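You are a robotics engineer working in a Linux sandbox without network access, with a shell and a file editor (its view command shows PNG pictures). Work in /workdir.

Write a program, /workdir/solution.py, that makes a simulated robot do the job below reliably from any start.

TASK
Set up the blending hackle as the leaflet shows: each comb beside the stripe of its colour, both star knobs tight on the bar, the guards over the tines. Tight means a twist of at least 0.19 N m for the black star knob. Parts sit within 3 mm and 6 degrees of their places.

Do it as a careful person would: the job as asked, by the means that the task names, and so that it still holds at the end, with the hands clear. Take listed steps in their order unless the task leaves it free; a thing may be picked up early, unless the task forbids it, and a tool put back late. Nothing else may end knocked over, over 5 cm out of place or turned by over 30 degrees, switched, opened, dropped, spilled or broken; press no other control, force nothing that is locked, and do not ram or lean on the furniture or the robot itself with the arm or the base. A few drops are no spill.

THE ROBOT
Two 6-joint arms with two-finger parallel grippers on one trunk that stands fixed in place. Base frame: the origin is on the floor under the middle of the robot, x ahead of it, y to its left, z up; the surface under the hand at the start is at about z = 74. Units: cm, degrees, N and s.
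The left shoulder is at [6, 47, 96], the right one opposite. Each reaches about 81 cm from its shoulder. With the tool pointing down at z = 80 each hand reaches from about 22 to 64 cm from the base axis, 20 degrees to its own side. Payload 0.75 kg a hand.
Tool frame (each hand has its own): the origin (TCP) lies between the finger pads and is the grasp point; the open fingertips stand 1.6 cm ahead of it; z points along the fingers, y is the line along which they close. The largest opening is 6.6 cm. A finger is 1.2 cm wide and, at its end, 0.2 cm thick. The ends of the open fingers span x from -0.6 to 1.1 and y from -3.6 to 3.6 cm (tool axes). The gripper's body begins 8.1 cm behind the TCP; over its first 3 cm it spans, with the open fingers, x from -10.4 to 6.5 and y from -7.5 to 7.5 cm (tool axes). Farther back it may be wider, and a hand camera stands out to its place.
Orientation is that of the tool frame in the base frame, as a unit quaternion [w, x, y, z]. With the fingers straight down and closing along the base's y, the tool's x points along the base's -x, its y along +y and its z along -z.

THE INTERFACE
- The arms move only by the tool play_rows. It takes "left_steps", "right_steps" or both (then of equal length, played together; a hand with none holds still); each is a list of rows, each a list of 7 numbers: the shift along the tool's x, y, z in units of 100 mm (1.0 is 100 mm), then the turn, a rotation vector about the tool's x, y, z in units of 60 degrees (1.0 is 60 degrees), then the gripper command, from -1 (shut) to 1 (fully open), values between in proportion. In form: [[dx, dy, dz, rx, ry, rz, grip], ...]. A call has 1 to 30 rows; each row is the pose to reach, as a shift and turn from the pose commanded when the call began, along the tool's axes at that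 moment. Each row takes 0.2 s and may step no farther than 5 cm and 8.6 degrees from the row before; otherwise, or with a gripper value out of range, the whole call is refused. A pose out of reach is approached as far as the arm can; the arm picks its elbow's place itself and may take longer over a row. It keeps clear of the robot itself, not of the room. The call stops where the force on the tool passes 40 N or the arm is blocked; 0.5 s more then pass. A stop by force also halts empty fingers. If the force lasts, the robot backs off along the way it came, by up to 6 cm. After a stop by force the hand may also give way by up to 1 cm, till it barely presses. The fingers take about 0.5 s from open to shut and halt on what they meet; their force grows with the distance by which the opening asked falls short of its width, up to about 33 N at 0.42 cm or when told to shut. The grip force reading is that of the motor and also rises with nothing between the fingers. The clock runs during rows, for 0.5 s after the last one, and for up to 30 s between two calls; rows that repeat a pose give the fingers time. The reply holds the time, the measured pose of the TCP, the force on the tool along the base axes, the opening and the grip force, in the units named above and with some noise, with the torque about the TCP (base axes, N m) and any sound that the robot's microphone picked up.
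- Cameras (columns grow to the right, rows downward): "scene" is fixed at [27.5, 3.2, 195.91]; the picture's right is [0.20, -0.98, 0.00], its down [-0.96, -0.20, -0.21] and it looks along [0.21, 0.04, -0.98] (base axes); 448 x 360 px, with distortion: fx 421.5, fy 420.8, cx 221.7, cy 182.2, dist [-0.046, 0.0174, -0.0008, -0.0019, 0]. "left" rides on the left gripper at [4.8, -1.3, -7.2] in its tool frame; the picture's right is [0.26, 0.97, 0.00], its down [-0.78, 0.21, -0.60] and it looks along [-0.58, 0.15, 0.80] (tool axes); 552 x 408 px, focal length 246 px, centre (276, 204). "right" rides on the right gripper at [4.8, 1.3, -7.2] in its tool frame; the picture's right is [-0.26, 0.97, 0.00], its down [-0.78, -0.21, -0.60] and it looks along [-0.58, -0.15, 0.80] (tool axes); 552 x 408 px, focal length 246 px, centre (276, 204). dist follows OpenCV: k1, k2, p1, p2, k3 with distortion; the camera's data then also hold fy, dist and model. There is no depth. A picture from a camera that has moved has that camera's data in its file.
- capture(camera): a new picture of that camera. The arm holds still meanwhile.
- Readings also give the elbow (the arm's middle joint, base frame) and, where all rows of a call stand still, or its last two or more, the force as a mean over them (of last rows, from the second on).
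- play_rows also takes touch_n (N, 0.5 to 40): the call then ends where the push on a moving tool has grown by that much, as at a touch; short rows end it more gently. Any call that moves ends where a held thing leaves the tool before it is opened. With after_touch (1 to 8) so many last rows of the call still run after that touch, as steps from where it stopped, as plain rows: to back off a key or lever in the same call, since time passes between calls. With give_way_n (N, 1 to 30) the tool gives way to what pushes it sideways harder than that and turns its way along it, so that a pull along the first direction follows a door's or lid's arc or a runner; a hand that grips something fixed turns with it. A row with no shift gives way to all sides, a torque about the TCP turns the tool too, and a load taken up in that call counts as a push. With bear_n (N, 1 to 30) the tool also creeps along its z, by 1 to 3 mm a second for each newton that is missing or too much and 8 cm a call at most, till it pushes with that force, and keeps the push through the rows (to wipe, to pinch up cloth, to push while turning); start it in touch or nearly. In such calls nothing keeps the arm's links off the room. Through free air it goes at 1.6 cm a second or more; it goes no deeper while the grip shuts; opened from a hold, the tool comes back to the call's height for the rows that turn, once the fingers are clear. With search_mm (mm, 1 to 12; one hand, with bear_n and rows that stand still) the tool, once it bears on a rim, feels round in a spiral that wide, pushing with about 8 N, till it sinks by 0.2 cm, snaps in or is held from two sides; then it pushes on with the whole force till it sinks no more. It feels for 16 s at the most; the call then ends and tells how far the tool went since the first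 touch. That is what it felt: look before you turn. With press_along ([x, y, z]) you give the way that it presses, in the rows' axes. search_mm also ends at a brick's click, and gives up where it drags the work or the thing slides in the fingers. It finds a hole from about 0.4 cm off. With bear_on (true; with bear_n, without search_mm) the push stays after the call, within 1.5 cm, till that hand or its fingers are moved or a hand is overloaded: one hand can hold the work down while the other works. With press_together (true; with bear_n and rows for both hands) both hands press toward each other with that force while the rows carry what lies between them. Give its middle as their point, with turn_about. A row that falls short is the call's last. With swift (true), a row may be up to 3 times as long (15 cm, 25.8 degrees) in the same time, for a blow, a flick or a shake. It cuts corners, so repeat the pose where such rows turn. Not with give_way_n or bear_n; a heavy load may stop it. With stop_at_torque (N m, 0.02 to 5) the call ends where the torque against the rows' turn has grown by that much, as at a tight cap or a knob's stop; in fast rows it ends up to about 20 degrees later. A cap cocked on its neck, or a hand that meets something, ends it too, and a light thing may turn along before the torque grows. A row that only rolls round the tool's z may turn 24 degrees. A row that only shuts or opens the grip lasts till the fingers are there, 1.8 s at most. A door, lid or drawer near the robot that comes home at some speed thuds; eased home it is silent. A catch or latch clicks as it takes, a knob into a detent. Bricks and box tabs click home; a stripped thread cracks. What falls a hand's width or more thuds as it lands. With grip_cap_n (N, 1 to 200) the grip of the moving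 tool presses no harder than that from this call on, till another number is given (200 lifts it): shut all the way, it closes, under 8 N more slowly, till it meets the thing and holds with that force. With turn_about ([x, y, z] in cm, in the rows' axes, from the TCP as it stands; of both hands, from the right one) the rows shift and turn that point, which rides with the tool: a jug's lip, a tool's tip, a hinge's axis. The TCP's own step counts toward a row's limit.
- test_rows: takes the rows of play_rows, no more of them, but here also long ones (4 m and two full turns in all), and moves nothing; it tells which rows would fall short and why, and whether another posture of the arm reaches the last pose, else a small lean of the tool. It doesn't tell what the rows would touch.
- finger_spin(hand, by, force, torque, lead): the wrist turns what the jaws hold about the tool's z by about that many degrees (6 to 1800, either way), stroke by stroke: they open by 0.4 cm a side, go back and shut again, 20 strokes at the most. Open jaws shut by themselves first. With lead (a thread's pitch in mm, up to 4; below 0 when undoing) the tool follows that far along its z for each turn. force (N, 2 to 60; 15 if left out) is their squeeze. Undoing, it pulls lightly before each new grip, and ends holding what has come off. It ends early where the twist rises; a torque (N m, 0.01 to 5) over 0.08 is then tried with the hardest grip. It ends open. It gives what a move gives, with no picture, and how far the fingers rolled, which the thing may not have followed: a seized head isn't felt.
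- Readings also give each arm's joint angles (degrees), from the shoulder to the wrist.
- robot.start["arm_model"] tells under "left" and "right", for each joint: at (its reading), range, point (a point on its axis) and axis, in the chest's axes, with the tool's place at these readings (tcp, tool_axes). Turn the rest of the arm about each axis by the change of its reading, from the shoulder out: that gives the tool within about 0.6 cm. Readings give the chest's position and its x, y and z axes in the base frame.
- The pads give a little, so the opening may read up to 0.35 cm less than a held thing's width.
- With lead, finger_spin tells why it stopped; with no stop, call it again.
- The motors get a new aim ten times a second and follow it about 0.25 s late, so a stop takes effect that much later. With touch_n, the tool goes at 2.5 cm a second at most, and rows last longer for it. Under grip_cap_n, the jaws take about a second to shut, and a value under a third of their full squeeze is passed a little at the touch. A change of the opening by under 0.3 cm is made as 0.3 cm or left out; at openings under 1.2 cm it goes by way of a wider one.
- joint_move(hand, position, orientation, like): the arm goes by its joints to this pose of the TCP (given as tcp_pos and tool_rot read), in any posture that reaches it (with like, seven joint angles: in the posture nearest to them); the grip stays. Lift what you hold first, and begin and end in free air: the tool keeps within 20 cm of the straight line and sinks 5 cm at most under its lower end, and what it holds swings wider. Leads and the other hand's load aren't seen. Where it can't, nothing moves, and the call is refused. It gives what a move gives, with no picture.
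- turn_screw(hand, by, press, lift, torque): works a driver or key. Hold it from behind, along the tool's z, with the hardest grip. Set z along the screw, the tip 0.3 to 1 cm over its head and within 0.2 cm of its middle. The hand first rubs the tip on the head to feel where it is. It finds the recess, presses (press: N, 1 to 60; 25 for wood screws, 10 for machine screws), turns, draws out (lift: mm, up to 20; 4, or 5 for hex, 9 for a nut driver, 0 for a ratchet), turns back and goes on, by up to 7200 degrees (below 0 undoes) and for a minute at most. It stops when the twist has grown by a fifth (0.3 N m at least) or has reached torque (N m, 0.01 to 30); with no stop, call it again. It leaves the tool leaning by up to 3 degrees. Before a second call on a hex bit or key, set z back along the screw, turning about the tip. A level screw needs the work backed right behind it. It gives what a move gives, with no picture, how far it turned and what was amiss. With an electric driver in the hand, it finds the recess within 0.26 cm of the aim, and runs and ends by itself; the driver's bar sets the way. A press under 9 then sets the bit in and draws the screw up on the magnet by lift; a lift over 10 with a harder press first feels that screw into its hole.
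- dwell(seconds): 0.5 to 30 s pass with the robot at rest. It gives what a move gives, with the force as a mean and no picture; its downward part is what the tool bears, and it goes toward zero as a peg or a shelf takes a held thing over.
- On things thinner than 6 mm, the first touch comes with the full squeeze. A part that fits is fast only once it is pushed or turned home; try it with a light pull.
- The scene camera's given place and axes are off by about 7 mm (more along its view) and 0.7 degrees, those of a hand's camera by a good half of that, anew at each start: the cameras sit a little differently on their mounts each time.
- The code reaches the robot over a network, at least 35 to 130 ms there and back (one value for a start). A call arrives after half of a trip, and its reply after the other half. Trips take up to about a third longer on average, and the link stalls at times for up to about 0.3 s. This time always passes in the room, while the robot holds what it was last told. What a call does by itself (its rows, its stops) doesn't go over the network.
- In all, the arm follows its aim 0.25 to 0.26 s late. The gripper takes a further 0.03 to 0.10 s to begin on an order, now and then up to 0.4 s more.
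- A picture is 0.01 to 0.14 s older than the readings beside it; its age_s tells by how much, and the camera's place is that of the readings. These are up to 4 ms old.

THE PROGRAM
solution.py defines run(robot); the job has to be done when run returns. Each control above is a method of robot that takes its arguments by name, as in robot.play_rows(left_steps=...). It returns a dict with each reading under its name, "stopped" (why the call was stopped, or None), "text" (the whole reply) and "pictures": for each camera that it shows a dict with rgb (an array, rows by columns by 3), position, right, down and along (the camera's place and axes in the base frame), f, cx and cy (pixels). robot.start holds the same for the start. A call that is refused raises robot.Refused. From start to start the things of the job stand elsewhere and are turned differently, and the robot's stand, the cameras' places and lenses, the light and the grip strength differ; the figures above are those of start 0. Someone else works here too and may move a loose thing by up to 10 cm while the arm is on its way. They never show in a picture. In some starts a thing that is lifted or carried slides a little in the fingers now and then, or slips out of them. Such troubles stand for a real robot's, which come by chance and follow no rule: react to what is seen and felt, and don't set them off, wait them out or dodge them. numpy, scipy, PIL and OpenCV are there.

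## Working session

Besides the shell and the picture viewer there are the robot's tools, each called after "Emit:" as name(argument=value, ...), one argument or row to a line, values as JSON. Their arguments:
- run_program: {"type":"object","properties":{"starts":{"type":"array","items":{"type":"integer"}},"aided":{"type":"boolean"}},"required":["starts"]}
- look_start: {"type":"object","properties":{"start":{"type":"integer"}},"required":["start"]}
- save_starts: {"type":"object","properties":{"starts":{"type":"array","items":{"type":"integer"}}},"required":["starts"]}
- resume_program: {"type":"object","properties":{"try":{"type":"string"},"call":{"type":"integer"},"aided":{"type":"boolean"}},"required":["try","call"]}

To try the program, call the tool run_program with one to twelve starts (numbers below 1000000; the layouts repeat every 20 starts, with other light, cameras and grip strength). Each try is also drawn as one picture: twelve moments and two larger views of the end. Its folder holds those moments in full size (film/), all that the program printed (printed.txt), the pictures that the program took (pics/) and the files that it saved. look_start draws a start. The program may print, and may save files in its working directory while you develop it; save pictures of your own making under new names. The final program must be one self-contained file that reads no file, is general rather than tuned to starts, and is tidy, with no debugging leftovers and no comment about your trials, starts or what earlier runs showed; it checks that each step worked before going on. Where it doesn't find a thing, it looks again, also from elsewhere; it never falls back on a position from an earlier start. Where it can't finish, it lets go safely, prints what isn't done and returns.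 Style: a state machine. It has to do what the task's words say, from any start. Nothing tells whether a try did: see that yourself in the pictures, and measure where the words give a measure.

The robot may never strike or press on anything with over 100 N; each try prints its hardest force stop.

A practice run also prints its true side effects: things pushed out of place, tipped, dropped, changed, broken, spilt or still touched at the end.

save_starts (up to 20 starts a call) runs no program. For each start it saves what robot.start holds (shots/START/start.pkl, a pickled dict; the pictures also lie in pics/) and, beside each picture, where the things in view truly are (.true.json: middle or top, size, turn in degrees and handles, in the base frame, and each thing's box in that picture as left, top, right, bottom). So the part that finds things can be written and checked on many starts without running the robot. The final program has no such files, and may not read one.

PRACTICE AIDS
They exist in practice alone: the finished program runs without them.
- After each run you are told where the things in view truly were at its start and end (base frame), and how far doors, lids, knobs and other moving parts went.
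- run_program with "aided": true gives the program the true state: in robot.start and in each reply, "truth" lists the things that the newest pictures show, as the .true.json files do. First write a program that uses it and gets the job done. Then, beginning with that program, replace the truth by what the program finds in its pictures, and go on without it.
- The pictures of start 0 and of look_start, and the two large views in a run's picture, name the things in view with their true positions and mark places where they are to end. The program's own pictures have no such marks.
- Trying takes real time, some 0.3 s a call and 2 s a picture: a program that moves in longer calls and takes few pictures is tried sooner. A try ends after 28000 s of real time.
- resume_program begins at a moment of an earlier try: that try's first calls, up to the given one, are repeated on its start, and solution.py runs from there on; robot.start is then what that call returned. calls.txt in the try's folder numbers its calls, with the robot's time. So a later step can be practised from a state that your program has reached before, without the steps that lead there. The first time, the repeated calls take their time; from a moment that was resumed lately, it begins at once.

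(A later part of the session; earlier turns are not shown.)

```bash
cd /workdir && cat src/90_job.py
```

```text
# ------------------------------------------------------------------ the job

FIRM = (0.3, 0.23)  # N m, over the twist that a knob is to have: at first, and for fingers that slip before that
FIRM_STROKES = 3  # so many strokes have to meet it
KNOB_RIM, KNOB_REST = STUD_TOP - BAR_HEIGHT, 0.6  # over its seat: on top of the stud, and on the thread's start
TURNING_DEPTH = 0.87  # the fingers turn a knob by its lobes, and keep well off the bar
NEAR_SEAT = 0.22  # a knob that is seen no higher over its seat may be on the bar
GUARD_RIM, GUARD_REST = GUARD_HEIGHT - GUARD_ROOF, 0.4  # over its seat: on top of the tines, and nearly down on them
LIGHT_DEPTH = 0.9  # the fingers shift a guard by its top, and so keep off the other one
SHIFT_FOR_ROLL = 0.014  # cm that a guard is off the tines' middle for each degree that it rolls
EASY_REACH = 57.0  # this far from its shoulder a hand still reaches the table upright
SETBACKS, MOST_PULLS, MOST_TRIES, MOST_STEPS = 14, 30, 6, 200


class State(enum.Enum):
    CALIBRATE, SURVEY, CHOOSE, STAGE, TOW, COMB, BAR, KNOB, TIGHTEN, GUARD, ADJUST = range(11)
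    INSPECT, RECOVER, FINISH, END = range(11, 15)


STEPS = {BLUE_COMB: State.COMB, RED_COMB: State.COMB, BAR: State.BAR, KNOB: State.KNOB, GUARD: State.GUARD}


class Job(Hands):
    """The state machine. Each state has a method of its name, which checks its work and gives the next state."""

    def __init__(self, robot):
        super().__init__(robot)
        self.robot = robot
        self.kind = None  # of the part that is next by the leaflet
        self.slack = []  # the knobs that are on their studs and not tight yet
        self.towed_to = None
        self.pulls = self.low_strokes = self.firm_strokes = self.setbacks = 0

    def run(self):
        state = State.CALIBRATE
        for count in itertools.count():
            state = self.step(state if count < MOST_STEPS else State.FINISH)
            if state is State.END:
                break

    def step(self, state):
        try:
            return getattr(self, state.name.lower())()
        except (Trouble, self.robot.Refused) as trouble:
            print(f"{state.name.lower()}: {trouble}")
            self.setbacks += 1
            if state is State.FINISH:
                return State.END
            if self.setbacks >= SETBACKS:
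                return State.FINISH
            return State.CHOOSE if isinstance(trouble, Rethink) else State.RECOVER

    def calibrate(self):
        for arm in self.arms:
            if not arm.find_fingers(self.robot.start["pictures"][arm.name]):
                arm.go(lookout(arm, 0), straight=False)
                arm.find_fingers(self.robot.capture(camera=arm.name)["pictures"][arm.name])
        return State.SURVEY

    def survey(self):
        self.park(*self.arms)
        for arm in self.arms:
            arm.opening = OPEN
        views = self.look_round()
        if self.kind:
            self.review([self.kind])
            if self.empty_seats(BAR):
                self.review(list(SEATS)[:list(SEATS).index(self.kind)])
        self.take_stock(views)
        return State.CHOOSE

    def review(self, kinds):
        """Looks anew which seats of these kinds are taken."""
        views = []
        for kind in kinds:
            for seat in SEATS[kind]:
                known, pose = self.sitter(kind, seat), self.seated(kind, seat, [] if kind is GUARD else views, but=self.loose)
                if known and pose is None:
                    self.unseat(known)
                    self.slack = [knob for knob in self.slack if knob is not known]
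                elif known and kind is GUARD:
                    known.pose = pose
                elif pose is not None and not known:
                    self.fitted.append(Part(kind, seat if kind is KNOB else pose))
                    self.slack += self.fitted[-1:] * (kind is KNOB)

    def unseat(self, part):
        """Has a fitted part count as loose again, so that it is put on once more."""
        part.pose = self.block @ part.pose
        self.fitted.remove(part)
        self.loose.append(part)

    def askew(self, tries=MOST_TRIES):
        """The guards on the tines, tried less often than this, that are not well within their bounds."""
        return [part for part in self.fitted if part.kind is GUARD and part.tries < tries and (
            abs(part.pose[0, 3]) > 0.17 + 0.01 * part.tries
            or np.hypot(tilt_of(part.pose), wrap(yaw_of(part.pose), 180)) > 3.5 + 0.2 * part.tries)]

    def choose(self):
        if self.askew():
            return State.ADJUST
        self.kind = KNOB if self.slack else next((kind for kind in SEATS if self.empty_seats(kind)), None)
        if self.kind is None:
            return State.INSPECT
        if self.parts(KNOB) and not self.knob_at_hand() and not self.slack and (self.kind is KNOB or self.setbacks < 2):
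            return State.STAGE
        if self.towed_to is None or not within(self.block, self.towed_to, 4, 10):
            return State.TOW
        if self.slack:
            return State.TIGHTEN
        if not self.parts(self.kind):
            raise Trouble(f"no {self.kind.name} is to be seen")
        return STEPS[self.kind]

    def parts(self, kind):
        return [part for part in self.loose if part.kind is kind]

    # -- the block

    def tow(self):
        """One step towards having the block where both arms reach all of its places."""
        fault, pull = Tow(self).plan()
        for bar in self.parts(BAR):
            if self.pulls < MOST_PULLS and Tow(self, [bar]).plan()[0] < fault - 0.5:
                self.pulls += 1
                return self.pass_on(self.nearest_arm(bar.pose), bar, flat(self.front + 20, self.wall + 8, TABLE, 0))
        if pull is None or self.pulls >= MOST_PULLS:
            self.towed_to = self.block
            return State.CHOOSE
        self.pulls += 1
        self.pull(*pull)
        return State.TOW

    def pull(self, side, end, heading, length):
        """Drags the block by a stud, with the fingers closing along the way."""
        arm, way = self.left if side > 0 else self.right, turn(z=heading)[:3, 0]
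        handle = shift(end * STUD_X, 0, 1.25 + BAR_HEIGHT * (not self.empty_seats(BAR)))
        point = (self.block @ handle)[:3, 3]
        bearing = arm.bearing(point)
        facing = bearing + wrap(heading + 90 - bearing, 180)
        # A nearly straight arm feels its own friction as a large force, so the hand leans till the elbow is bent.
        most = 42 - 16 * abs(np.cos(np.radians(heading - bearing)))
        lean = next((lean for lean in range(0, 44, 2) if min(
            arm.solve(hand_pose(point + step, facing, lean, bearing))[2] for step in (0, length * way))
            > (55 if lean < most else 36)), 44)
        lift = 0.012 * lean * abs(np.cos(np.radians(heading - bearing)))

        def grasp(block):
            return hand_pose((block @ handle)[:3, 3] + [0, 0, lift], facing, lean, bearing) @ shift(z=0.85)

        self.make_way(arm)
        arm.opening = 4.0
        self.travel({arm: arm.nearest(grasp(self.block) @ shift(z=-6))})
        before = self.block
        start = grasp(self.see_seat(arm.view(), np.eye(4)))
        if not within(before, self.block, 1.5, 4):
            return
        grip([arm], 2.2)
        arm.go(start @ shift(z=-2.5), start, speed=1.0)
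        grip([arm], 0)
        force, origin, stops = np.zeros(3), arm.tips, 0
        for step in range(int(length / 2) + 6):
            gone = (arm.tips - origin) @ way
            if gone > length - 0.6 or arm.width < 0.3 or stops > 2:
                break
            goal = arm.nearest(shift(*way * min(gone + min(0.7 + 0.5 * step, 2), length)) @ start)
            stops += not arm.go(goal, speed=0.8, free=False, push=np.r_[force[:2], 7], may_stop=True)
            force = arm.push()
        arm.go(arm.pose, free=False)
        grip([arm], 2.4)
        self.block = shift(*(arm.tips - origin)[:2]) @ self.block
        self.calibration.add("block", self.block)
        arm.opening = 4.0
        arm.go(arm.nearest(arm.pose @ shift(z=-3)), speed=1.5)
        self.travel({arm: lookout(arm, 3)})
        self.see_seat(arm.view(), np.eye(4))

    # -- the parts

    def relay(self, kind):
        """The place behind the block where the hands pass a part to each other."""
        along = self.block @ turn(z=0 if self.block[1, 0] > 0 else 180)
        return along @ shift(0, -RELAY, TABLE - BLOCK_TOP + kind.height)

    def pass_on(self, arm, part, wish):
        """Moves a part to free ground near the wish."""
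        grasps = self.grasps_towards(arm, part, wish)
        if grasps is None:
            raise Trouble(f"the fingers can't get at the {part.kind.name}")
        self.make_way(arm)
        self.take(part, {arm: grasps})
        self.put_down(wish)
        return State.CHOOSE

    def knob_arm(self):
        """The hand that is to fit the next knob. Each serves the stud on its side, the left one first."""
        seats = self.empty_seats(KNOB)
        return self.left if len(seats) > 1 else self.nearest_arm(self.block @ seats[0])

    def knob_at_hand(self):
        arm, knob = self.knob_arm(), self.queue(KNOB)[0]
        return (arm.distance(knob.pose[:3, 3]) < EASY_REACH and arm.side * knob.pose[1, 3] > 22 and not toppled(knob.pose)
                and self.grasp_for(arm, knob, KNOB.grasps(LEAN)) is not None)

    def stage(self):
        """One step towards having the next knob upright beside the hand that is to fit it.

        That is done early, since the hands pass it to each other where the block and its tines will be."""
        arm, knob = self.knob_arm(), self.queue(KNOB)[0]
        beside = flat(self.front + 8, 52 * arm.side, TABLE + KNOB.height, 0)
        if self.grasps_towards(arm, knob, beside):
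            return self.pass_on(arm, knob, beside)
        between = flat(self.front + 5, 0, TABLE + KNOB.height, 0) if self.towed_to is None else self.relay(KNOB)
        return self.pass_on(self.right if arm is self.left else self.left, knob, shift(y=2 * arm.side) @ between)

    def turned_for(self, arm, seat):
        """The seat, turned the way that suits the hand that holds its part."""
        ways = [seat @ turn(z=angle) for angle in arm.part.kind.turns]
        best = self.easiest(arm, [self.block @ way @ inverse(arm.hold) for way in ways], 0)
        if best is None:
            raise Trouble(f"the {arm.part.kind.name}'s place is out of reach")
        return ways[best]

    def confirm(self, arm, seat):
        """Lets go of the held part and looks whether it sits in its seat. Then it counts as fitted."""
        part = self.let_go()
        pose = self.seated(part.kind, seat, [], arm, [part])
        if pose is None:
            raise Trouble(f"the {part.kind.name} does not sit in its place")
        self.loose.remove(part)
        self.fitted.append(part)
        part.pose = pose

    def queue(self, kind):
        """The loose parts of a kind in their turn: any that lies on the block, then the nearest to their hand."""
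        arms = [self.knob_arm()] if kind is KNOB else self.arms
        return sorted(self.parts(kind), key=lambda part: min(arm.distance(part.pose[:3, 3]) for arm in arms) - 100 * part.on_block())

    def comb(self):
        """Fills the farthest empty pocket, with a comb that the hand can take at the lean that it needs there."""
        combs = self.queue(self.kind)
        arm = self.nearest_arm(combs[0].pose)
        seat = max(self.empty_seats(self.kind), key=lambda seat: arm.distance((self.block @ seat)[:3, 3]))
        lean = next((lean for lean in range(4, 44, 2) if any(
            arm.reaches(self.block @ seat @ shift(z=2.5) @ grasp) for grasp in self.kind.grasps(lean))), 44) + 2
        grasps = self.kind.grasps(lean)
        comb = next((comb for comb in combs if self.grasp_for(arm, comb, grasps) is not None), None)
        if comb is None:
            return self.pass_on(arm, combs[0], flat(47, 54 * arm.side, TABLE + self.kind.height, 0))
        self.make_way(arm)
        self.take(comb, {arm: grasps})
        seat = self.turned_for(arm, seat)
        place = self.block @ seat
        self.approach(seat, POCKET_DEPTH, 0.5 * np.sign((arm.shoulder - place[:3, 3]) @ place[:3, 0]))
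        self.lower(seat, POCKET_DEPTH, snug=False)
        self.confirm(arm, seat)
        return State.CHOOSE

    def bar(self):
        bar = self.queue(BAR)[0]
        bar.pose = bar.pose @ turn(z=0 if bar.pose[1, 0] > 0 else 180)
        choices = {self.right: BAR.grasps(BAR_LEAN, -BAR_GRIP)[:1], self.left: BAR.grasps(BAR_LEAN, -BAR_GRIP)[1:]}
        if any(self.easiest(arm, [bar.pose @ grasps[0]], BAR.opening, [bar], 1) is None for arm, grasps in choices.items()):
            return self.pass_on(self.nearest_arm(bar.pose), bar, self.relay(BAR))
        self.take(bar, choices)
        seat = SEATS[BAR][0] @ turn(z=0 if self.block[1, 0] > 0 else 180)
        self.approach(seat, STUD_TOP)
        self.lower(seat, STUD_TOP, feel=True)
        self.confirm(self.right, seat)
        return State.CHOOSE

    def knob(self):
        arm, knob = self.knob_arm(), self.queue(KNOB)[0]
        seat = max(self.empty_seats(KNOB), key=lambda seat: arm.side * (self.block @ seat)[1, 3])
        self.make_way(arm)
        self.take(knob, {arm: KNOB.grasps(LEAN)})
        held = seat @ turn(z=180 * (seat[0, 3] > 0) + yaw_of(KNOB.grasps(LEAN)[0] @ arm.hold))
        self.approach(held, KNOB_RIM)
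        self.lower(held, KNOB_RIM, KNOB_REST, feel=True)
        self.stroke(arm, arm.pose @ arm.hold @ turn(z=-STROKE) @ inverse(arm.hold), KNOB_REST)
        self.slack.append(knob)
        self.fitted.append(knob)
        knob.pose, arm.part = seat @ shift(z=KNOB_REST), None
        return State.TIGHTEN

    def stroke(self, arm, goal, height):
        """Turns the knob in the fingers, and counts the stroke if the wrist met a firm twist with the knob on the bar.

        While it is high on its thread they press it down, lest it be lifted off. Only a slow stroke feels the twist."""
        low, firm = height < NEAR_SEAT, float(np.interp(self.low_strokes, (11, 16), FIRM))
        arm.go(goal, speed=1.2 if low else 3.5, free=False, push=np.array([0, 0, -4.0 * (height > 0.3)]),
               may_stop=True, stop_at_torque=firm)
        if low:
            self.low_strokes += 1
            self.firm_strokes += "torque" in (arm.reply["stopped"] or "") or arm.twist() > firm

    def tighten(self):
        """Turns a knob down its stud, stroke by stroke, till the wrist feels the twist that it is to have."""
        knob = self.slack[0]
        seat = flat(*knob.pose[:2, 3], SEATS[KNOB][0][2, 3], 180 * (knob.pose[0, 3] > 0))
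        place, height = self.block @ seat, knob.pose[2, 3] - seat[2, 3]
        arm = self.nearest_arm(place)

        def grasp(angle):
            return arm.nearest(place @ shift(z=height) @ turn(z=angle) @ KNOB.grasps(LEAN, depth=TURNING_DEPTH)[0])

        if arm.opening > 0:
            self.make_way(arm)
            arm.opening = KNOB.opening
            self.travel({arm: arm.nearest(shift(z=3) @ grasp(0))})
            place = self.see_seat(arm.view(), seat)
            arm.go(grasp(0), speed=1.0)
        for _ in range(50):
            grip([arm], KNOB.width + 0.9)
            arm.go(grasp(STROKE))
            view = arm.view()
            place = self.see_seat(view, seat)
            fit = KNOB.fit_seated(view, place @ shift(z=height), self.screens([knob]))
            if fit.share < 0.45:
                raise Trouble("the knob is not on its stud")
            height = difference(place, fit.pose)[2]
            knob.pose = seat @ shift(z=height)
            for _ in range(3):
                if not within(arm.pose, grasp(STROKE), 0.3, 5):
                    arm.go(grasp(STROKE))
            grip([arm], 0)
            self.stroke(arm, grasp(-STROKE), height)
            if self.firm_strokes >= FIRM_STROKES or not KNOB.fills(arm.width):
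                break
        held = KNOB.fills(arm.width)
        grip([arm], KNOB.width + 0.9 if held else 0)
        if held:
            arm.go(grasp(0))
        self.rise([arm], 3)
        grip([arm], KNOB.opening)
        if self.firm_strokes < FIRM_STROKES:
            raise Rethink("the knob is not tight yet")
        self.slack.remove(knob)
        self.low_strokes = self.firm_strokes = 0
        return State.CHOOSE

    def guard(self):
        guard = self.queue(GUARD)[0]
        arm = self.nearest_arm(guard.pose)
        seat = max(self.empty_seats(GUARD), key=lambda seat: (self.block @ seat)[0, 3])
        self.make_way(arm)
        self.take(guard, {arm: GUARD.grasps(LEAN, -GUARD_GRIP)})
        seat = self.turned_for(arm, seat)
        self.approach(seat, GUARD_RIM)
        self.lower(seat, GUARD_RIM, GUARD_REST)
        self.centre(self.aim(seat))
        self.confirm(arm, seat)
        return State.CHOOSE

    def adjust(self):
        """Shifts a guard on the tips of its tines, which it hangs on, till it stays level when the fingers open."""
        guard = self.askew()[0]
        guard.tries += 1
        seat = min(SEATS[GUARD], key=lambda seat: apart(seat, guard.pose))
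        arm = self.nearest_arm(self.block @ seat)
        grasps = GUARD.grasps(LEAN, -GUARD_GRIP, LIGHT_DEPTH)
        best = self.easiest(arm, [self.block @ seat @ grasp for grasp in grasps], GUARD.opening, [guard])
        if best is None:
            raise Trouble("the fingers can't get at the guard")
        self.make_way(arm)
        arm.opening = GUARD.opening
        self.travel({arm: arm.nearest(shift(z=2.5) @ self.block @ seat @ grasps[best])})
        place = self.see_seat(arm.view(), seat)
        goal = arm.nearest(place @ grasps[best])
        arm.go(shift(z=1.2) @ goal, speed=0.8)
        arm.nudge((goal @ TIPS)[:3, 3])
        arm.go(goal, speed=0.4)
        held, screens = place @ shift(guard.pose[0, 3]), self.screens([guard])
        point = (goal @ TIPS)[:3, 3] + (place[:3, 0] @ (arm.tips - (goal @ TIPS)[:3, 3]) - guard.pose[0, 3]) * place[:3, 0]
        for _ in range(6):
            grip([arm], 0)
            hold = GUARD.squared(inverse(arm.pose) @ held)
            arm.nudge(point)
            held = fit_pose([arm.view()], GUARD.model, arm.pose @ hold, GUARD.play, NEAR, screens).pose
            point = arm.tips
            grip([arm], GUARD.opening)
            roll = GUARD.roll(arm.view(), held, screens)
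            if abs(roll) < 1.5:
                break
            point = point + SHIFT_FOR_ROLL * roll * held[:3, 1]
        self.rise([arm], 2.5)
        guard.pose = self.seated(GUARD, seat, [], arm)
        if guard.pose is None:
            guard.pose = seat
            raise Trouble("the guard does not sit in its place")
        return State.CHOOSE

    # -- the end

    def inspect(self):
        """Looks over all seats once more. A guard that has come off or hangs askew is put on again."""
        self.kind = GUARD
        self.review(SEATS)
        lacking = [kind for kind in SEATS if self.empty_seats(kind)]
        if lacking:
            return State.SURVEY if lacking == [GUARD] else State.FINISH
        return State.ADJUST if self.askew() else State.FINISH

    def recover(self):
        """Puts back what is held and gets the hands clear, so that the table can be looked over anew."""
        for arm in self.arms:
            arm.resume()
        for holder in self.holders()[:1]:
            part = holder.part
            with contextlib.suppress(Trouble):
                if not any(part.kind.fills(arm.width) for arm in self.holders()):
                    self.let_go()
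                elif part.on_block():
                    self.put_down(flat(self.front + 10, 35 * holder.side, TABLE + part.kind.height, yaw_of(part.pose)))
                else:
                    self.set_down(lambda arm: part.pose @ inverse(arm.hold))
        if self.holders():
            self.let_go()
        for arm in self.arms:
            if arm.opening == 0:
                grip([arm], arm.width + 1.4)
        return State.SURVEY

    def finish(self):
        self.recover()
        self.park(*self.arms)
        left = [f"{len(self.empty_seats(kind))} x {kind.name} not fitted" for kind in SEATS if self.empty_seats(kind)]
        left += ["a knob is not tight"] * bool(self.slack) + ["a guard hangs askew"] * bool(self.askew(np.inf))
        print("Not done: " + ", ".join(left) if left else "The hackle is set up.")
        return State.END


def run(robot):
    Job(robot).run()
```

```bash
cd /workdir && cat src/40_parts.py
```

```text
# ------------------------------------------------------------------ the parts

RED_CHANNEL, GREEN_CHANNEL = np.array([1.0, 0, 0]), np.array([0, 1.0, 0])
WARM = np.array([1.0, 0, -1.0])

# The block's frame: origin in the middle of its top, x along it, the blue stripe towards +y.
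BLOCK_TOP, BLOCK_LENGTH, BLOCK_WIDTH = 77.6, 29.0, 9.6
POCKET_X, POCKET_Y, POCKET_DEPTH = (-6.75, -2.25, 2.25, 6.75), 1.7, 1.2
STUD_X, STUD_TOP, STRIPE_Y = 12.2, 2.1, 3.76
BLOCK_ROWS = [(0, 0, BLOCK_LENGTH, BLOCK_WIDTH, RED_CHANNEL, 1), (0, STRIPE_Y, 17.56, 0.88, RED_CHANNEL, -1),
              (0, -STRIPE_Y, 17.56, 0.88, GREEN_CHANNEL, -1),
              *[(x, POCKET_Y, 4.1, 1.91, RED_CHANNEL, -1) for x in POCKET_X],
              *[(x, -POCKET_Y, 4.1, 1.91, GREEN_CHANNEL, -1) for x in POCKET_X]]
STRIPES = {"blue": box(17.56, 0.88, -0.01, 0.01, y=STRIPE_Y), "red": box(17.56, 0.88, -0.01, 0.01, y=-STRIPE_Y)}
WOOD = box(BLOCK_LENGTH, BLOCK_WIDTH, -2.65, 0)
TRAY_TOP, TRAY_FLOOR, TRAY_SIZE, TRAY_RIM = 75.3, 74.6, np.array([33.9, 26.0]), 0.52


def block_model(eye):
    sides = outline_rows([WOOD], eye, WARM)
    return np.vstack([sides[sides[:, 2] < -0.1], *(rectangle_rows(x, y, 0, length, width, colour, eye, sign)
                                                   for x, y, length, width, colour, sign in BLOCK_ROWS)])


def tray_model(eye):
    (length, width), rim = TRAY_SIZE, TRAY_RIM
    outer = outline_rows([box(length, width, TABLE - TRAY_TOP, 0)], eye, WARM)
    rows = [outer]
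    for axis, side in itertools.product((0, 1), (1, -1)):
        inward, half = -side * np.eye(3)[axis], np.r_[TRAY_SIZE / 2 - rim, 0]
        middle, along = -inward * half, np.eye(3)[1 - axis] * half
        middle[2] = TRAY_FLOOR - TRAY_TOP if inward @ (eye - middle) > 0 else 0
        rows.append(edge_rows(middle - along, middle + along, inward, WARM, eye))
    return np.vstack(rows)


def search_block(views):
    plan = Plan((16, -36), (78, 32), 0.4)
    top = [(0, 0, BLOCK_LENGTH, BLOCK_WIDTH, 1.0), (0, STRIPE_Y, 18, 0.9, -1), (0, -STRIPE_Y, 18, 0.9, -1)]
    around = [(0, 0, BLOCK_LENGTH + 6, BLOCK_WIDTH + 6, 1.0), (0, 0, BLOCK_LENGTH, BLOCK_WIDTH, -1.0)]
    layers = [(plan.layer(views, "wood", BLOCK_TOP), top), (plan.layer(views, "table", BLOCK_TOP), around),
              (plan.layer(views, "blue", BLOCK_TOP), [(0, STRIPE_Y, 18, 0.9, 4)]),
              (plan.layer(views, "red", BLOCK_TOP), [(0, -STRIPE_Y, 18, 0.9, 4)])]
    return [flat(x, y, BLOCK_TOP, yaw) for _, x, y, yaw in plan.search(layers, np.arange(-180, 180, 4), 3)]


def with_blue_left(view, block):
    """The block's pose, turned round if its bluer stripe lies on the wrong side."""
    warmth = []
    for y in (STRIPE_Y, -STRIPE_Y):
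        points = apply(block, np.linspace((-8, y, 0), (8, y, 0), 33))
        colours = view.sample(view.rgb, view.project(points))[view.shows(points)] + 8
        warmth.append(np.log(colours[:, 0] / colours[:, 2]).mean() if len(colours) else 0.4)
    return block if warmth[0] < warmth[1] else block @ turn(z=180)


def search_tray(views, side):
    plan = Plan((15, side * 35 - 35), (85, side * 35 + 35), 0.4)
    length, width = TRAY_SIZE
    rim = [(0, 0, length + 0.6, width + 0.6, 2), (0, 0, length - 1.8, width - 1.8, -2)]
    inner = [(0, 0, length - 2, width - 2, 1), (0, 0, length - 7, width - 7, -1)]
    outer = [(0, 0, length + 6, width + 6, 1), (0, 0, length + 1, width + 1, -1)]
    layers = [(plan.layer(views, shade, TRAY_TOP), shape) for shade, shape in
              (("wood", rim), ("grey", inner), ("table", outer))]
    score, x, y, yaw = plan.search(layers, np.arange(-24, 25, 2))[0]
    return score, flat(x, y, TRAY_TOP, yaw)


# A comb's frame: origin between the tines where the fingertips take it, x along the row of tines.
COMB_GRIP, COMB_HEIGHT = 6.7, 9.2
COMB_COLOURS = {"blue": np.array([0.5, -1.5, 1.0]), "red": np.array([0.8, -1.6, 0.8])}
TIPPED = [shift(z=0.45 - COMB_GRIP) @ turn(y=angle) @ shift(z=COMB_GRIP) for angle in (13, -13)]  # one end on a rim
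COMB_CORE = [box(3.76, 1.56, 0.12 - COMB_GRIP, 1.1 - COMB_GRIP), box(3.76, 0.66, 1.09 - COMB_GRIP, 3.1 - COMB_GRIP)]
COMB_SUNK = [box(3.8, 1.6, 1.1 - COMB_GRIP, 1.15 - COMB_GRIP), box(3.82, 0.62, 1.14 - COMB_GRIP, 3.2 - COMB_GRIP)]
COMB_BODIES = [box(4.05, 0.95, 1.2 - COMB_GRIP, 3.25 - COMB_GRIP), box(4.05, 1.85, -COMB_GRIP, 1.25 - COMB_GRIP),
               box(3.7, 0.32, 3.25 - COMB_GRIP, COMB_HEIGHT - COMB_GRIP)]


def comb_model(colour, core=COMB_CORE):
    def model(eye):
        rows = outline_rows(core, eye, COMB_COLOURS[colour], rounding=0.12, spacing=0.007)
        enter, leave = COMB_BODIES[2].pierce(eye, rows[:, :3])
        return rows[enter > leave]
    return model


def comb_search(colour):
    def search(views, low, high):
        plan = Plan(low, high, 0.2)
        layer = plan.layer(views, colour, TRAY_FLOOR + 0.3, TRAY_FLOOR + 1.4, TRAY_FLOOR + 2.5, unseen=-1)
        shape = [(0, 0, 4, 0.9, 1.0), (0, 0, 4.8, 2.2, -0.15)]
        return [flat(x, y, TRAY_FLOOR + COMB_GRIP, yaw)
                for score, x, y, yaw in plan.search([(layer, shape)], np.arange(0, 180, 10), 6, (3, 2)) if score > -0.3]
    return search


# The frames of the bar, a guard and a knob: origin in the middle of the top, x along the part or through a lobe.
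BAR_LENGTH, BAR_WIDTH, BAR_HEIGHT = 27.2, 2.3, 1.2
GUARD_LENGTH, GUARD_WIDTH, GUARD_HEIGHT = 19.2, 1.6, 2.6
KNOB_RADIUS, KNOB_HEIGHT = 1.343, 1.8
BAR_BODIES, BAR_CORE = [box(BAR_LENGTH, BAR_WIDTH, -BAR_HEIGHT, 0)], [box(27.14, 2.24, -1.15, 0)]
GUARD_BODIES = [box(GUARD_LENGTH, GUARD_WIDTH, -GUARD_HEIGHT, 0)]
KNOB_BODIES = [Convex(np.vstack([ring(KNOB_RADIUS, z, 6, phase) for z in (-1.09, -0.08) for phase in (6.2, -6.2)]
                                + [ring(1.23, 0, 12, 15)])), prism(0.68, -KNOB_HEIGHT, -1.08, 12)]


def bar_model(eye):
    holes = [circle_rows(x, 0.39, GREY, eye, False) for x in (STUD_X, -STUD_X)]
    return np.vstack([outline_rows(BAR_CORE, eye, GREY, False), crease_rows(BAR_CORE, eye, GREY), *holes])


def guard_model(eye):
    return np.vstack([outline_rows(GUARD_BODIES, eye, GREY, False), crease_rows(GUARD_BODIES, eye, GREY)])


def knob_model(eye):
    rows = [outline_rows(KNOB_BODIES, eye, -GREY, spacing=0.007)]
    if unit(eye)[2] > 0.2:
        rows.append(circle_rows(0, 0.338, -GREY, eye))
    return np.vstack(rows)


def disc(radius):
    return cv2.getStructuringElement(cv2.MORPH_ELLIPSE, (2 * int(radius) + 1,) * 2)


def search_bar(views, low, high):
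    plan = Plan(low, high, 0.3)
    light, wood, table = (plan.layer(views, shade, TABLE + 2) for shade in ("light", "wood", "table"))
    ridge = np.sqrt(cv2.morphologyEx(light, cv2.MORPH_TOPHAT, disc(2.4 / plan.cell))) - np.maximum(wood, table) / 2
    strip = [(0, 0, BAR_LENGTH, BAR_WIDTH, 1.3), (0, 0, BAR_LENGTH + 4, BAR_WIDTH + 1.5, -0.3)]
    return [flat(x, y, TABLE + 2, yaw) for _, x, y, yaw in plan.search([(ridge, strip)], np.arange(0, 180, 3), 5)]


def search_guards(views, low, high):
    plan = Plan(low, high, 0.25)
    wood = plan.layer(views, "wood", TRAY_TOP + 0.6, TRAY_TOP + 1.5, unseen=-1)
    light = plan.layer(views, "light", TRAY_TOP + 2, unseen=-1)
    ridge = np.sqrt(cv2.morphologyEx(light, cv2.MORPH_TOPHAT, disc(2 / plan.cell))) + 0.3 * wood
    strip = [(0, 0, GUARD_LENGTH, GUARD_WIDTH, 2), (0, 0, GUARD_LENGTH + 3, GUARD_WIDTH + 1.8, -0.8)]
    return [flat(x, y, TRAY_TOP + GUARD_HEIGHT, yaw)
            for _, x, y, yaw in plan.search([(ridge, strip)], np.arange(0, 180, 3), 6, (9, 2))]


def search_knobs(views, low, high):
    """Spots from which it gets lighter in all directions."""
    plan, spots = Plan(low, high, 0.2), 0
    for view in views:
        light = np.log(cv2.GaussianBlur(plan.layer([view], "light", TRAY_FLOOR + 1.3), (0, 0), 1) + 1.4)
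        light[plan.layer([view], "free", TRAY_FLOOR + 1.3) < 0.5] = np.nan
        rises = [np.subtract(*(ndimage.shift(light, radius * way, order=0, cval=np.nan) for radius in (1.9, 0.9)))
                 for way in ring(1 / plan.cell, 0, 12)[:, :2]]
        near = 1 / (1 + (np.linalg.norm(plan.grid - view.eye[:2], axis=2) / 30) ** 4)
        spots = spots + near * np.maximum(np.clip(np.nan_to_num(rises) / 0.2, -1, 1).mean(0), 0) ** 3
    return [flat(x, y, TRAY_FLOOR + KNOB_HEIGHT, 0)
            for score, x, y, _ in plan.search([(spots, [(0, 0, 0.6, 0.6, 1)])], [0], 4) if score > 0.35]


def search_border(views, low, high, axis):
    """Where the table begins, going along a base axis."""
    plan = Plan(low, high, 0.25)
    table = np.sum([np.clip(plan.layer([view], "table", TABLE), -0.3, 1) for view in views], (0, 2 - axis))
    rise = np.convolve(table, np.repeat([1, -1], 8), "same")
    return low[axis] + plan.cell * (7.5 + rise[8:-8].argmax())


def level(pose):
    return flat(*pose[:3, 3], yaw_of(pose))


def toppled(pose):
    return tilt_of(pose) > 25


class Kind:
    """A sort of thing: its shape, how it is found and fitted in pictures, and how the fingers take it.

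    variants are other first guesses for a fit; width is what the shut fingers read on it, depth how far
    under its origin their lowest corners go, and play how much it shifts in them as they shut."""

    symmetry = 180  # the turn about its upright that leaves it the same
    turns = (0, 180)  # the turns about its upright from which the fingers take it
    spare = 1.4  # how much wider than it the fingers open to let go
    falls = ()  # the turns that take it from upright to the ways in which it lies once it has toppled

    def __init__(self, name, colour, bodies, model, search=None, variants=(), width=0.0, depth=0.0, play=()):
        self.name, self.colour, self.bodies, self.model, self.search = name, colour, bodies, model, search
        self.variants, self.width, self.depth, self.play = [np.eye(4), *variants], width, depth, play
        self.seated_model = model
        self.skin = np.vstack([np.linspace(a, b, int(np.linalg.norm(b - a) / 0.7) + 2)
                               for body in bodies for a, b, _, _ in body.edges])
        self.size, self.height = np.ptp(self.skin, axis=0), -self.skin[:, 2].min()
        self.middle = bodies[0].corners.mean(0)
        self.opening, self.release = width + 1.4, width + self.spare

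    def fills(self, width):
        """Whether shut fingers that read this width may have it between them."""
        return max(self.width - 0.35, 0.05) < width < self.width + 0.35

    def bottom(self, pose):
        return apply(pose, self.skin)[:, 2].min()

    def lying(self, pose, fall):
        """Its pose on the same spot of the same ground, turned from upright by the fall."""
        result = shift(*apply(pose, self.middle)) @ fall @ shift(*-self.middle)
        return shift(z=self.bottom(pose) - self.bottom(result)) @ result

    def grasps(self, lean, x=0.0, depth=None):
        """Tool poses in the thing's frame."""
        z = 0.55 * np.sin(np.radians(lean)) - (depth or self.depth)
        return [turn(z=angle) @ hand_pose((x, 0, z), 0, lean) for angle in self.turns]

    def righting_grasps(self, pose):
        """For a toppled thing: tool poses in its frame that close along the axis about which it fell."""
        upward, tilt = np.degrees(np.arctan2(pose[2, 1], pose[2, 0])), tilt_of(pose)
        return [shift(*self.middle) @ turn(z=upward) @ turn(y=tilt - lean) @ hand_pose((0, 0, -0.4), heading)
                for heading, most in ((0, LEANS[1]), (180, -LEANS[0])) for lean in np.linspace(0, min(most, tilt), 5)]

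    def squared(self, hold):
        """A pose in the tool's frame after the flat pads have shut on the thing and set it straight."""
        tips = TIPS[:3, 3]
        pinched = apply(inverse(hold), tips) * [1, 0, 1] if self.symmetry == 180 else self.middle
        up = unit(hold[:3, 2] * [1, 0, 1])
        along = unit(np.cross(hold[:3, 1] * (1 if self.symmetry < 180 else [0, 1, 0]), up))
        result = frame(np.c_[along, np.cross(up, along), up], apply(hold, pinched) * [1, 0, 1])
        return result @ shift(*-pinched)

    def tint(self, view, pose, screens=()):
        """From -1 to 1: how well the picture has this kind's colour where the pose puts it."""
        inside = view.cover([(pose, self.bodies[:1])]) & (view.shade("free") > 0) & ~view.cover(screens)
        return view.shade(self.colour)[inside].mean() if inside.any() else -0.5

    def fit(self, view, guess, reaches, screens=(), variants=None):
        """Fits a loose thing of this kind near the guess. Edges round another colour don't count."""
        sigma = [1.5, 1.5, 0.7, 3, 3, min(20, 120 / self.size[0])]
        guesses = [guess @ variant for variant in self.variants[:variants]]
        fit = best_fit([view], self.model, guesses, sigma, reaches, screens, 0.9)
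        if self.tint(view, fit.pose, screens) < -0.7:
            fit.share = 0.0
        return fit

    def fit_seated(self, view, place, screens):
        return fit_pose([view], self.seated_model, place, [0.05, 0.05, 0.05, 0.3, 0.3, 0.5], (3, 2, 1.5), screens)


class KnobKind(Kind):
    symmetry, turns = 60, range(0, 360, 15)
    falls = [turn(z=bearing) @ turn(y=tilt) @ turn(z=bearing) for tilt in (47, 90) for bearing in range(0, 360, 30)]
    falls += [turn(y=180)]

    def fit_seated(self, view, place, screens):
        """It may be turned any way, and be anywhere on its thread."""
        guesses = [place @ shift(z=z) @ turn(z=angle) for z in (0, 0.4, -0.4) for angle in (0, 20, 40)]
        return best_fit([view], self.model, guesses, [0.1, 0.1, 0.2, 1, 1, 20], NEAR, screens, 0.75)


class GuardKind(Kind):
    spare = 0.8

    def roll(self, view, held, screens):
        """By how many degrees it hangs rolled, if it has swung about the tines' tips from where it was held."""
        def model(eye):
            rows = self.model(eye - [0, 0, GUARD_ROOF])
            rows[:, 2] += GUARD_ROOF
            return rows

        fit = best_fit([view], model, [held @ shift(z=-GUARD_ROOF) @ turn(x=roll) for roll in (0, 4, -4, 8, -8)],
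                       [0.03, 0.005, 0.05, 8, 0.2, 0.05], NEAR[2:], screens, 1)
        return np.degrees(fit.pose[2, 1])

    def fit_seated(self, view, place, screens):
        """Its slot has play, so it may sit shifted or rolled. Its long edges are easily mistaken for others."""
        guesses = [place @ shift(z=-1.7) @ turn(x=roll) @ shift(z=1.7) for roll in (0, 6, -6)]
        fit = best_fit([view], self.model, guesses, [0.3, 0.2, 0.05, 5, 0.3, 0.7], NEAR, screens, 0.95)
        fit.share *= fit.share > 0.8
        return fit


class CombKind(Kind):
    def __init__(self, colour):
        super().__init__(colour + " comb", colour, COMB_BODIES, comb_model(colour), comb_search(colour),
                         [turn(z=25), turn(z=-25), *TIPPED], 0.17, 0.2, (0.12, 0.07, 0.12, 0.7, 1.5, 1))
        self.seated_model = comb_model(colour, COMB_SUNK)

    def fit_seated(self, view, place, screens):
        """An empty pocket has much the same edges, so the colour counts too."""
        fit = super().fit_seated(view, place, screens)
        fit.share *= self.tint(view, fit.pose, screens) > -0.4
        return fit


BLOCK = Kind("block", "wood", [box(BLOCK_LENGTH, BLOCK_WIDTH, TABLE - BLOCK_TOP, -0.02)], block_model)
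TRAY = Kind("tray", "grey", [box(*TRAY_SIZE, TABLE - TRAY_TOP, 0)], tray_model)
BLUE_COMB, RED_COMB = CombKind("blue"), CombKind("red")
LENGTHWISE = [shift(x) for x in (0.8, -0.8, 2.2, -2.2)]
BAR = Kind("bar", "grey", BAR_BODIES, bar_model, search_bar, LENGTHWISE, 2.26, 1.25, (0.3, 0.5, 0.5, 2, 3, 3))
GUARD = GuardKind("guard", "wood", GUARD_BODIES, guard_model, search_guards, LENGTHWISE, 1.5, 1.9,
                  (0.3, 0.05, 0.3, 0.5, 3, 1.5))
KNOB = KnobKind("knob", "black", KNOB_BODIES, knob_model, search_knobs,
                [turn(z=20), turn(z=40), *(turn(z=72 * k) @ shift(x=0.8) for k in range(5))], 2.5, 1.6,
                (0.3, 0.3, 0.15, 3, 3, 15))

# Where the parts belong, in the block's frame and in the leaflet's order.
TINE_TOP, GUARD_ROOF = COMB_HEIGHT - POCKET_DEPTH, 0.7
SEATS = {BLUE_COMB: [shift(x, POCKET_Y, COMB_GRIP - POCKET_DEPTH) for x in POCKET_X],
         RED_COMB: [shift(x, -POCKET_Y, COMB_GRIP - POCKET_DEPTH) for x in POCKET_X],
         BAR: [shift(z=BAR_HEIGHT)],
         KNOB: [shift(x, 0, BAR_HEIGHT + KNOB_HEIGHT) for x in (STUD_X, -STUD_X)],
         GUARD: [shift(0, y, TINE_TOP + GUARD_ROOF) for y in (POCKET_Y, -POCKET_Y)]}


class Part:
    """A part with its pose: in the base frame while it is loose, in the block's frame once it is fitted."""

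    def __init__(self, kind, pose):
        self.kind, self.pose = kind, pose
        self.tries = 0  # how often it was adjusted

    def on_block(self):
        """Whether a loose part rests as high as it only can on the block."""
        return self.kind.bottom(self.pose) > BLOCK_TOP - POCKET_DEPTH - 0.3
```

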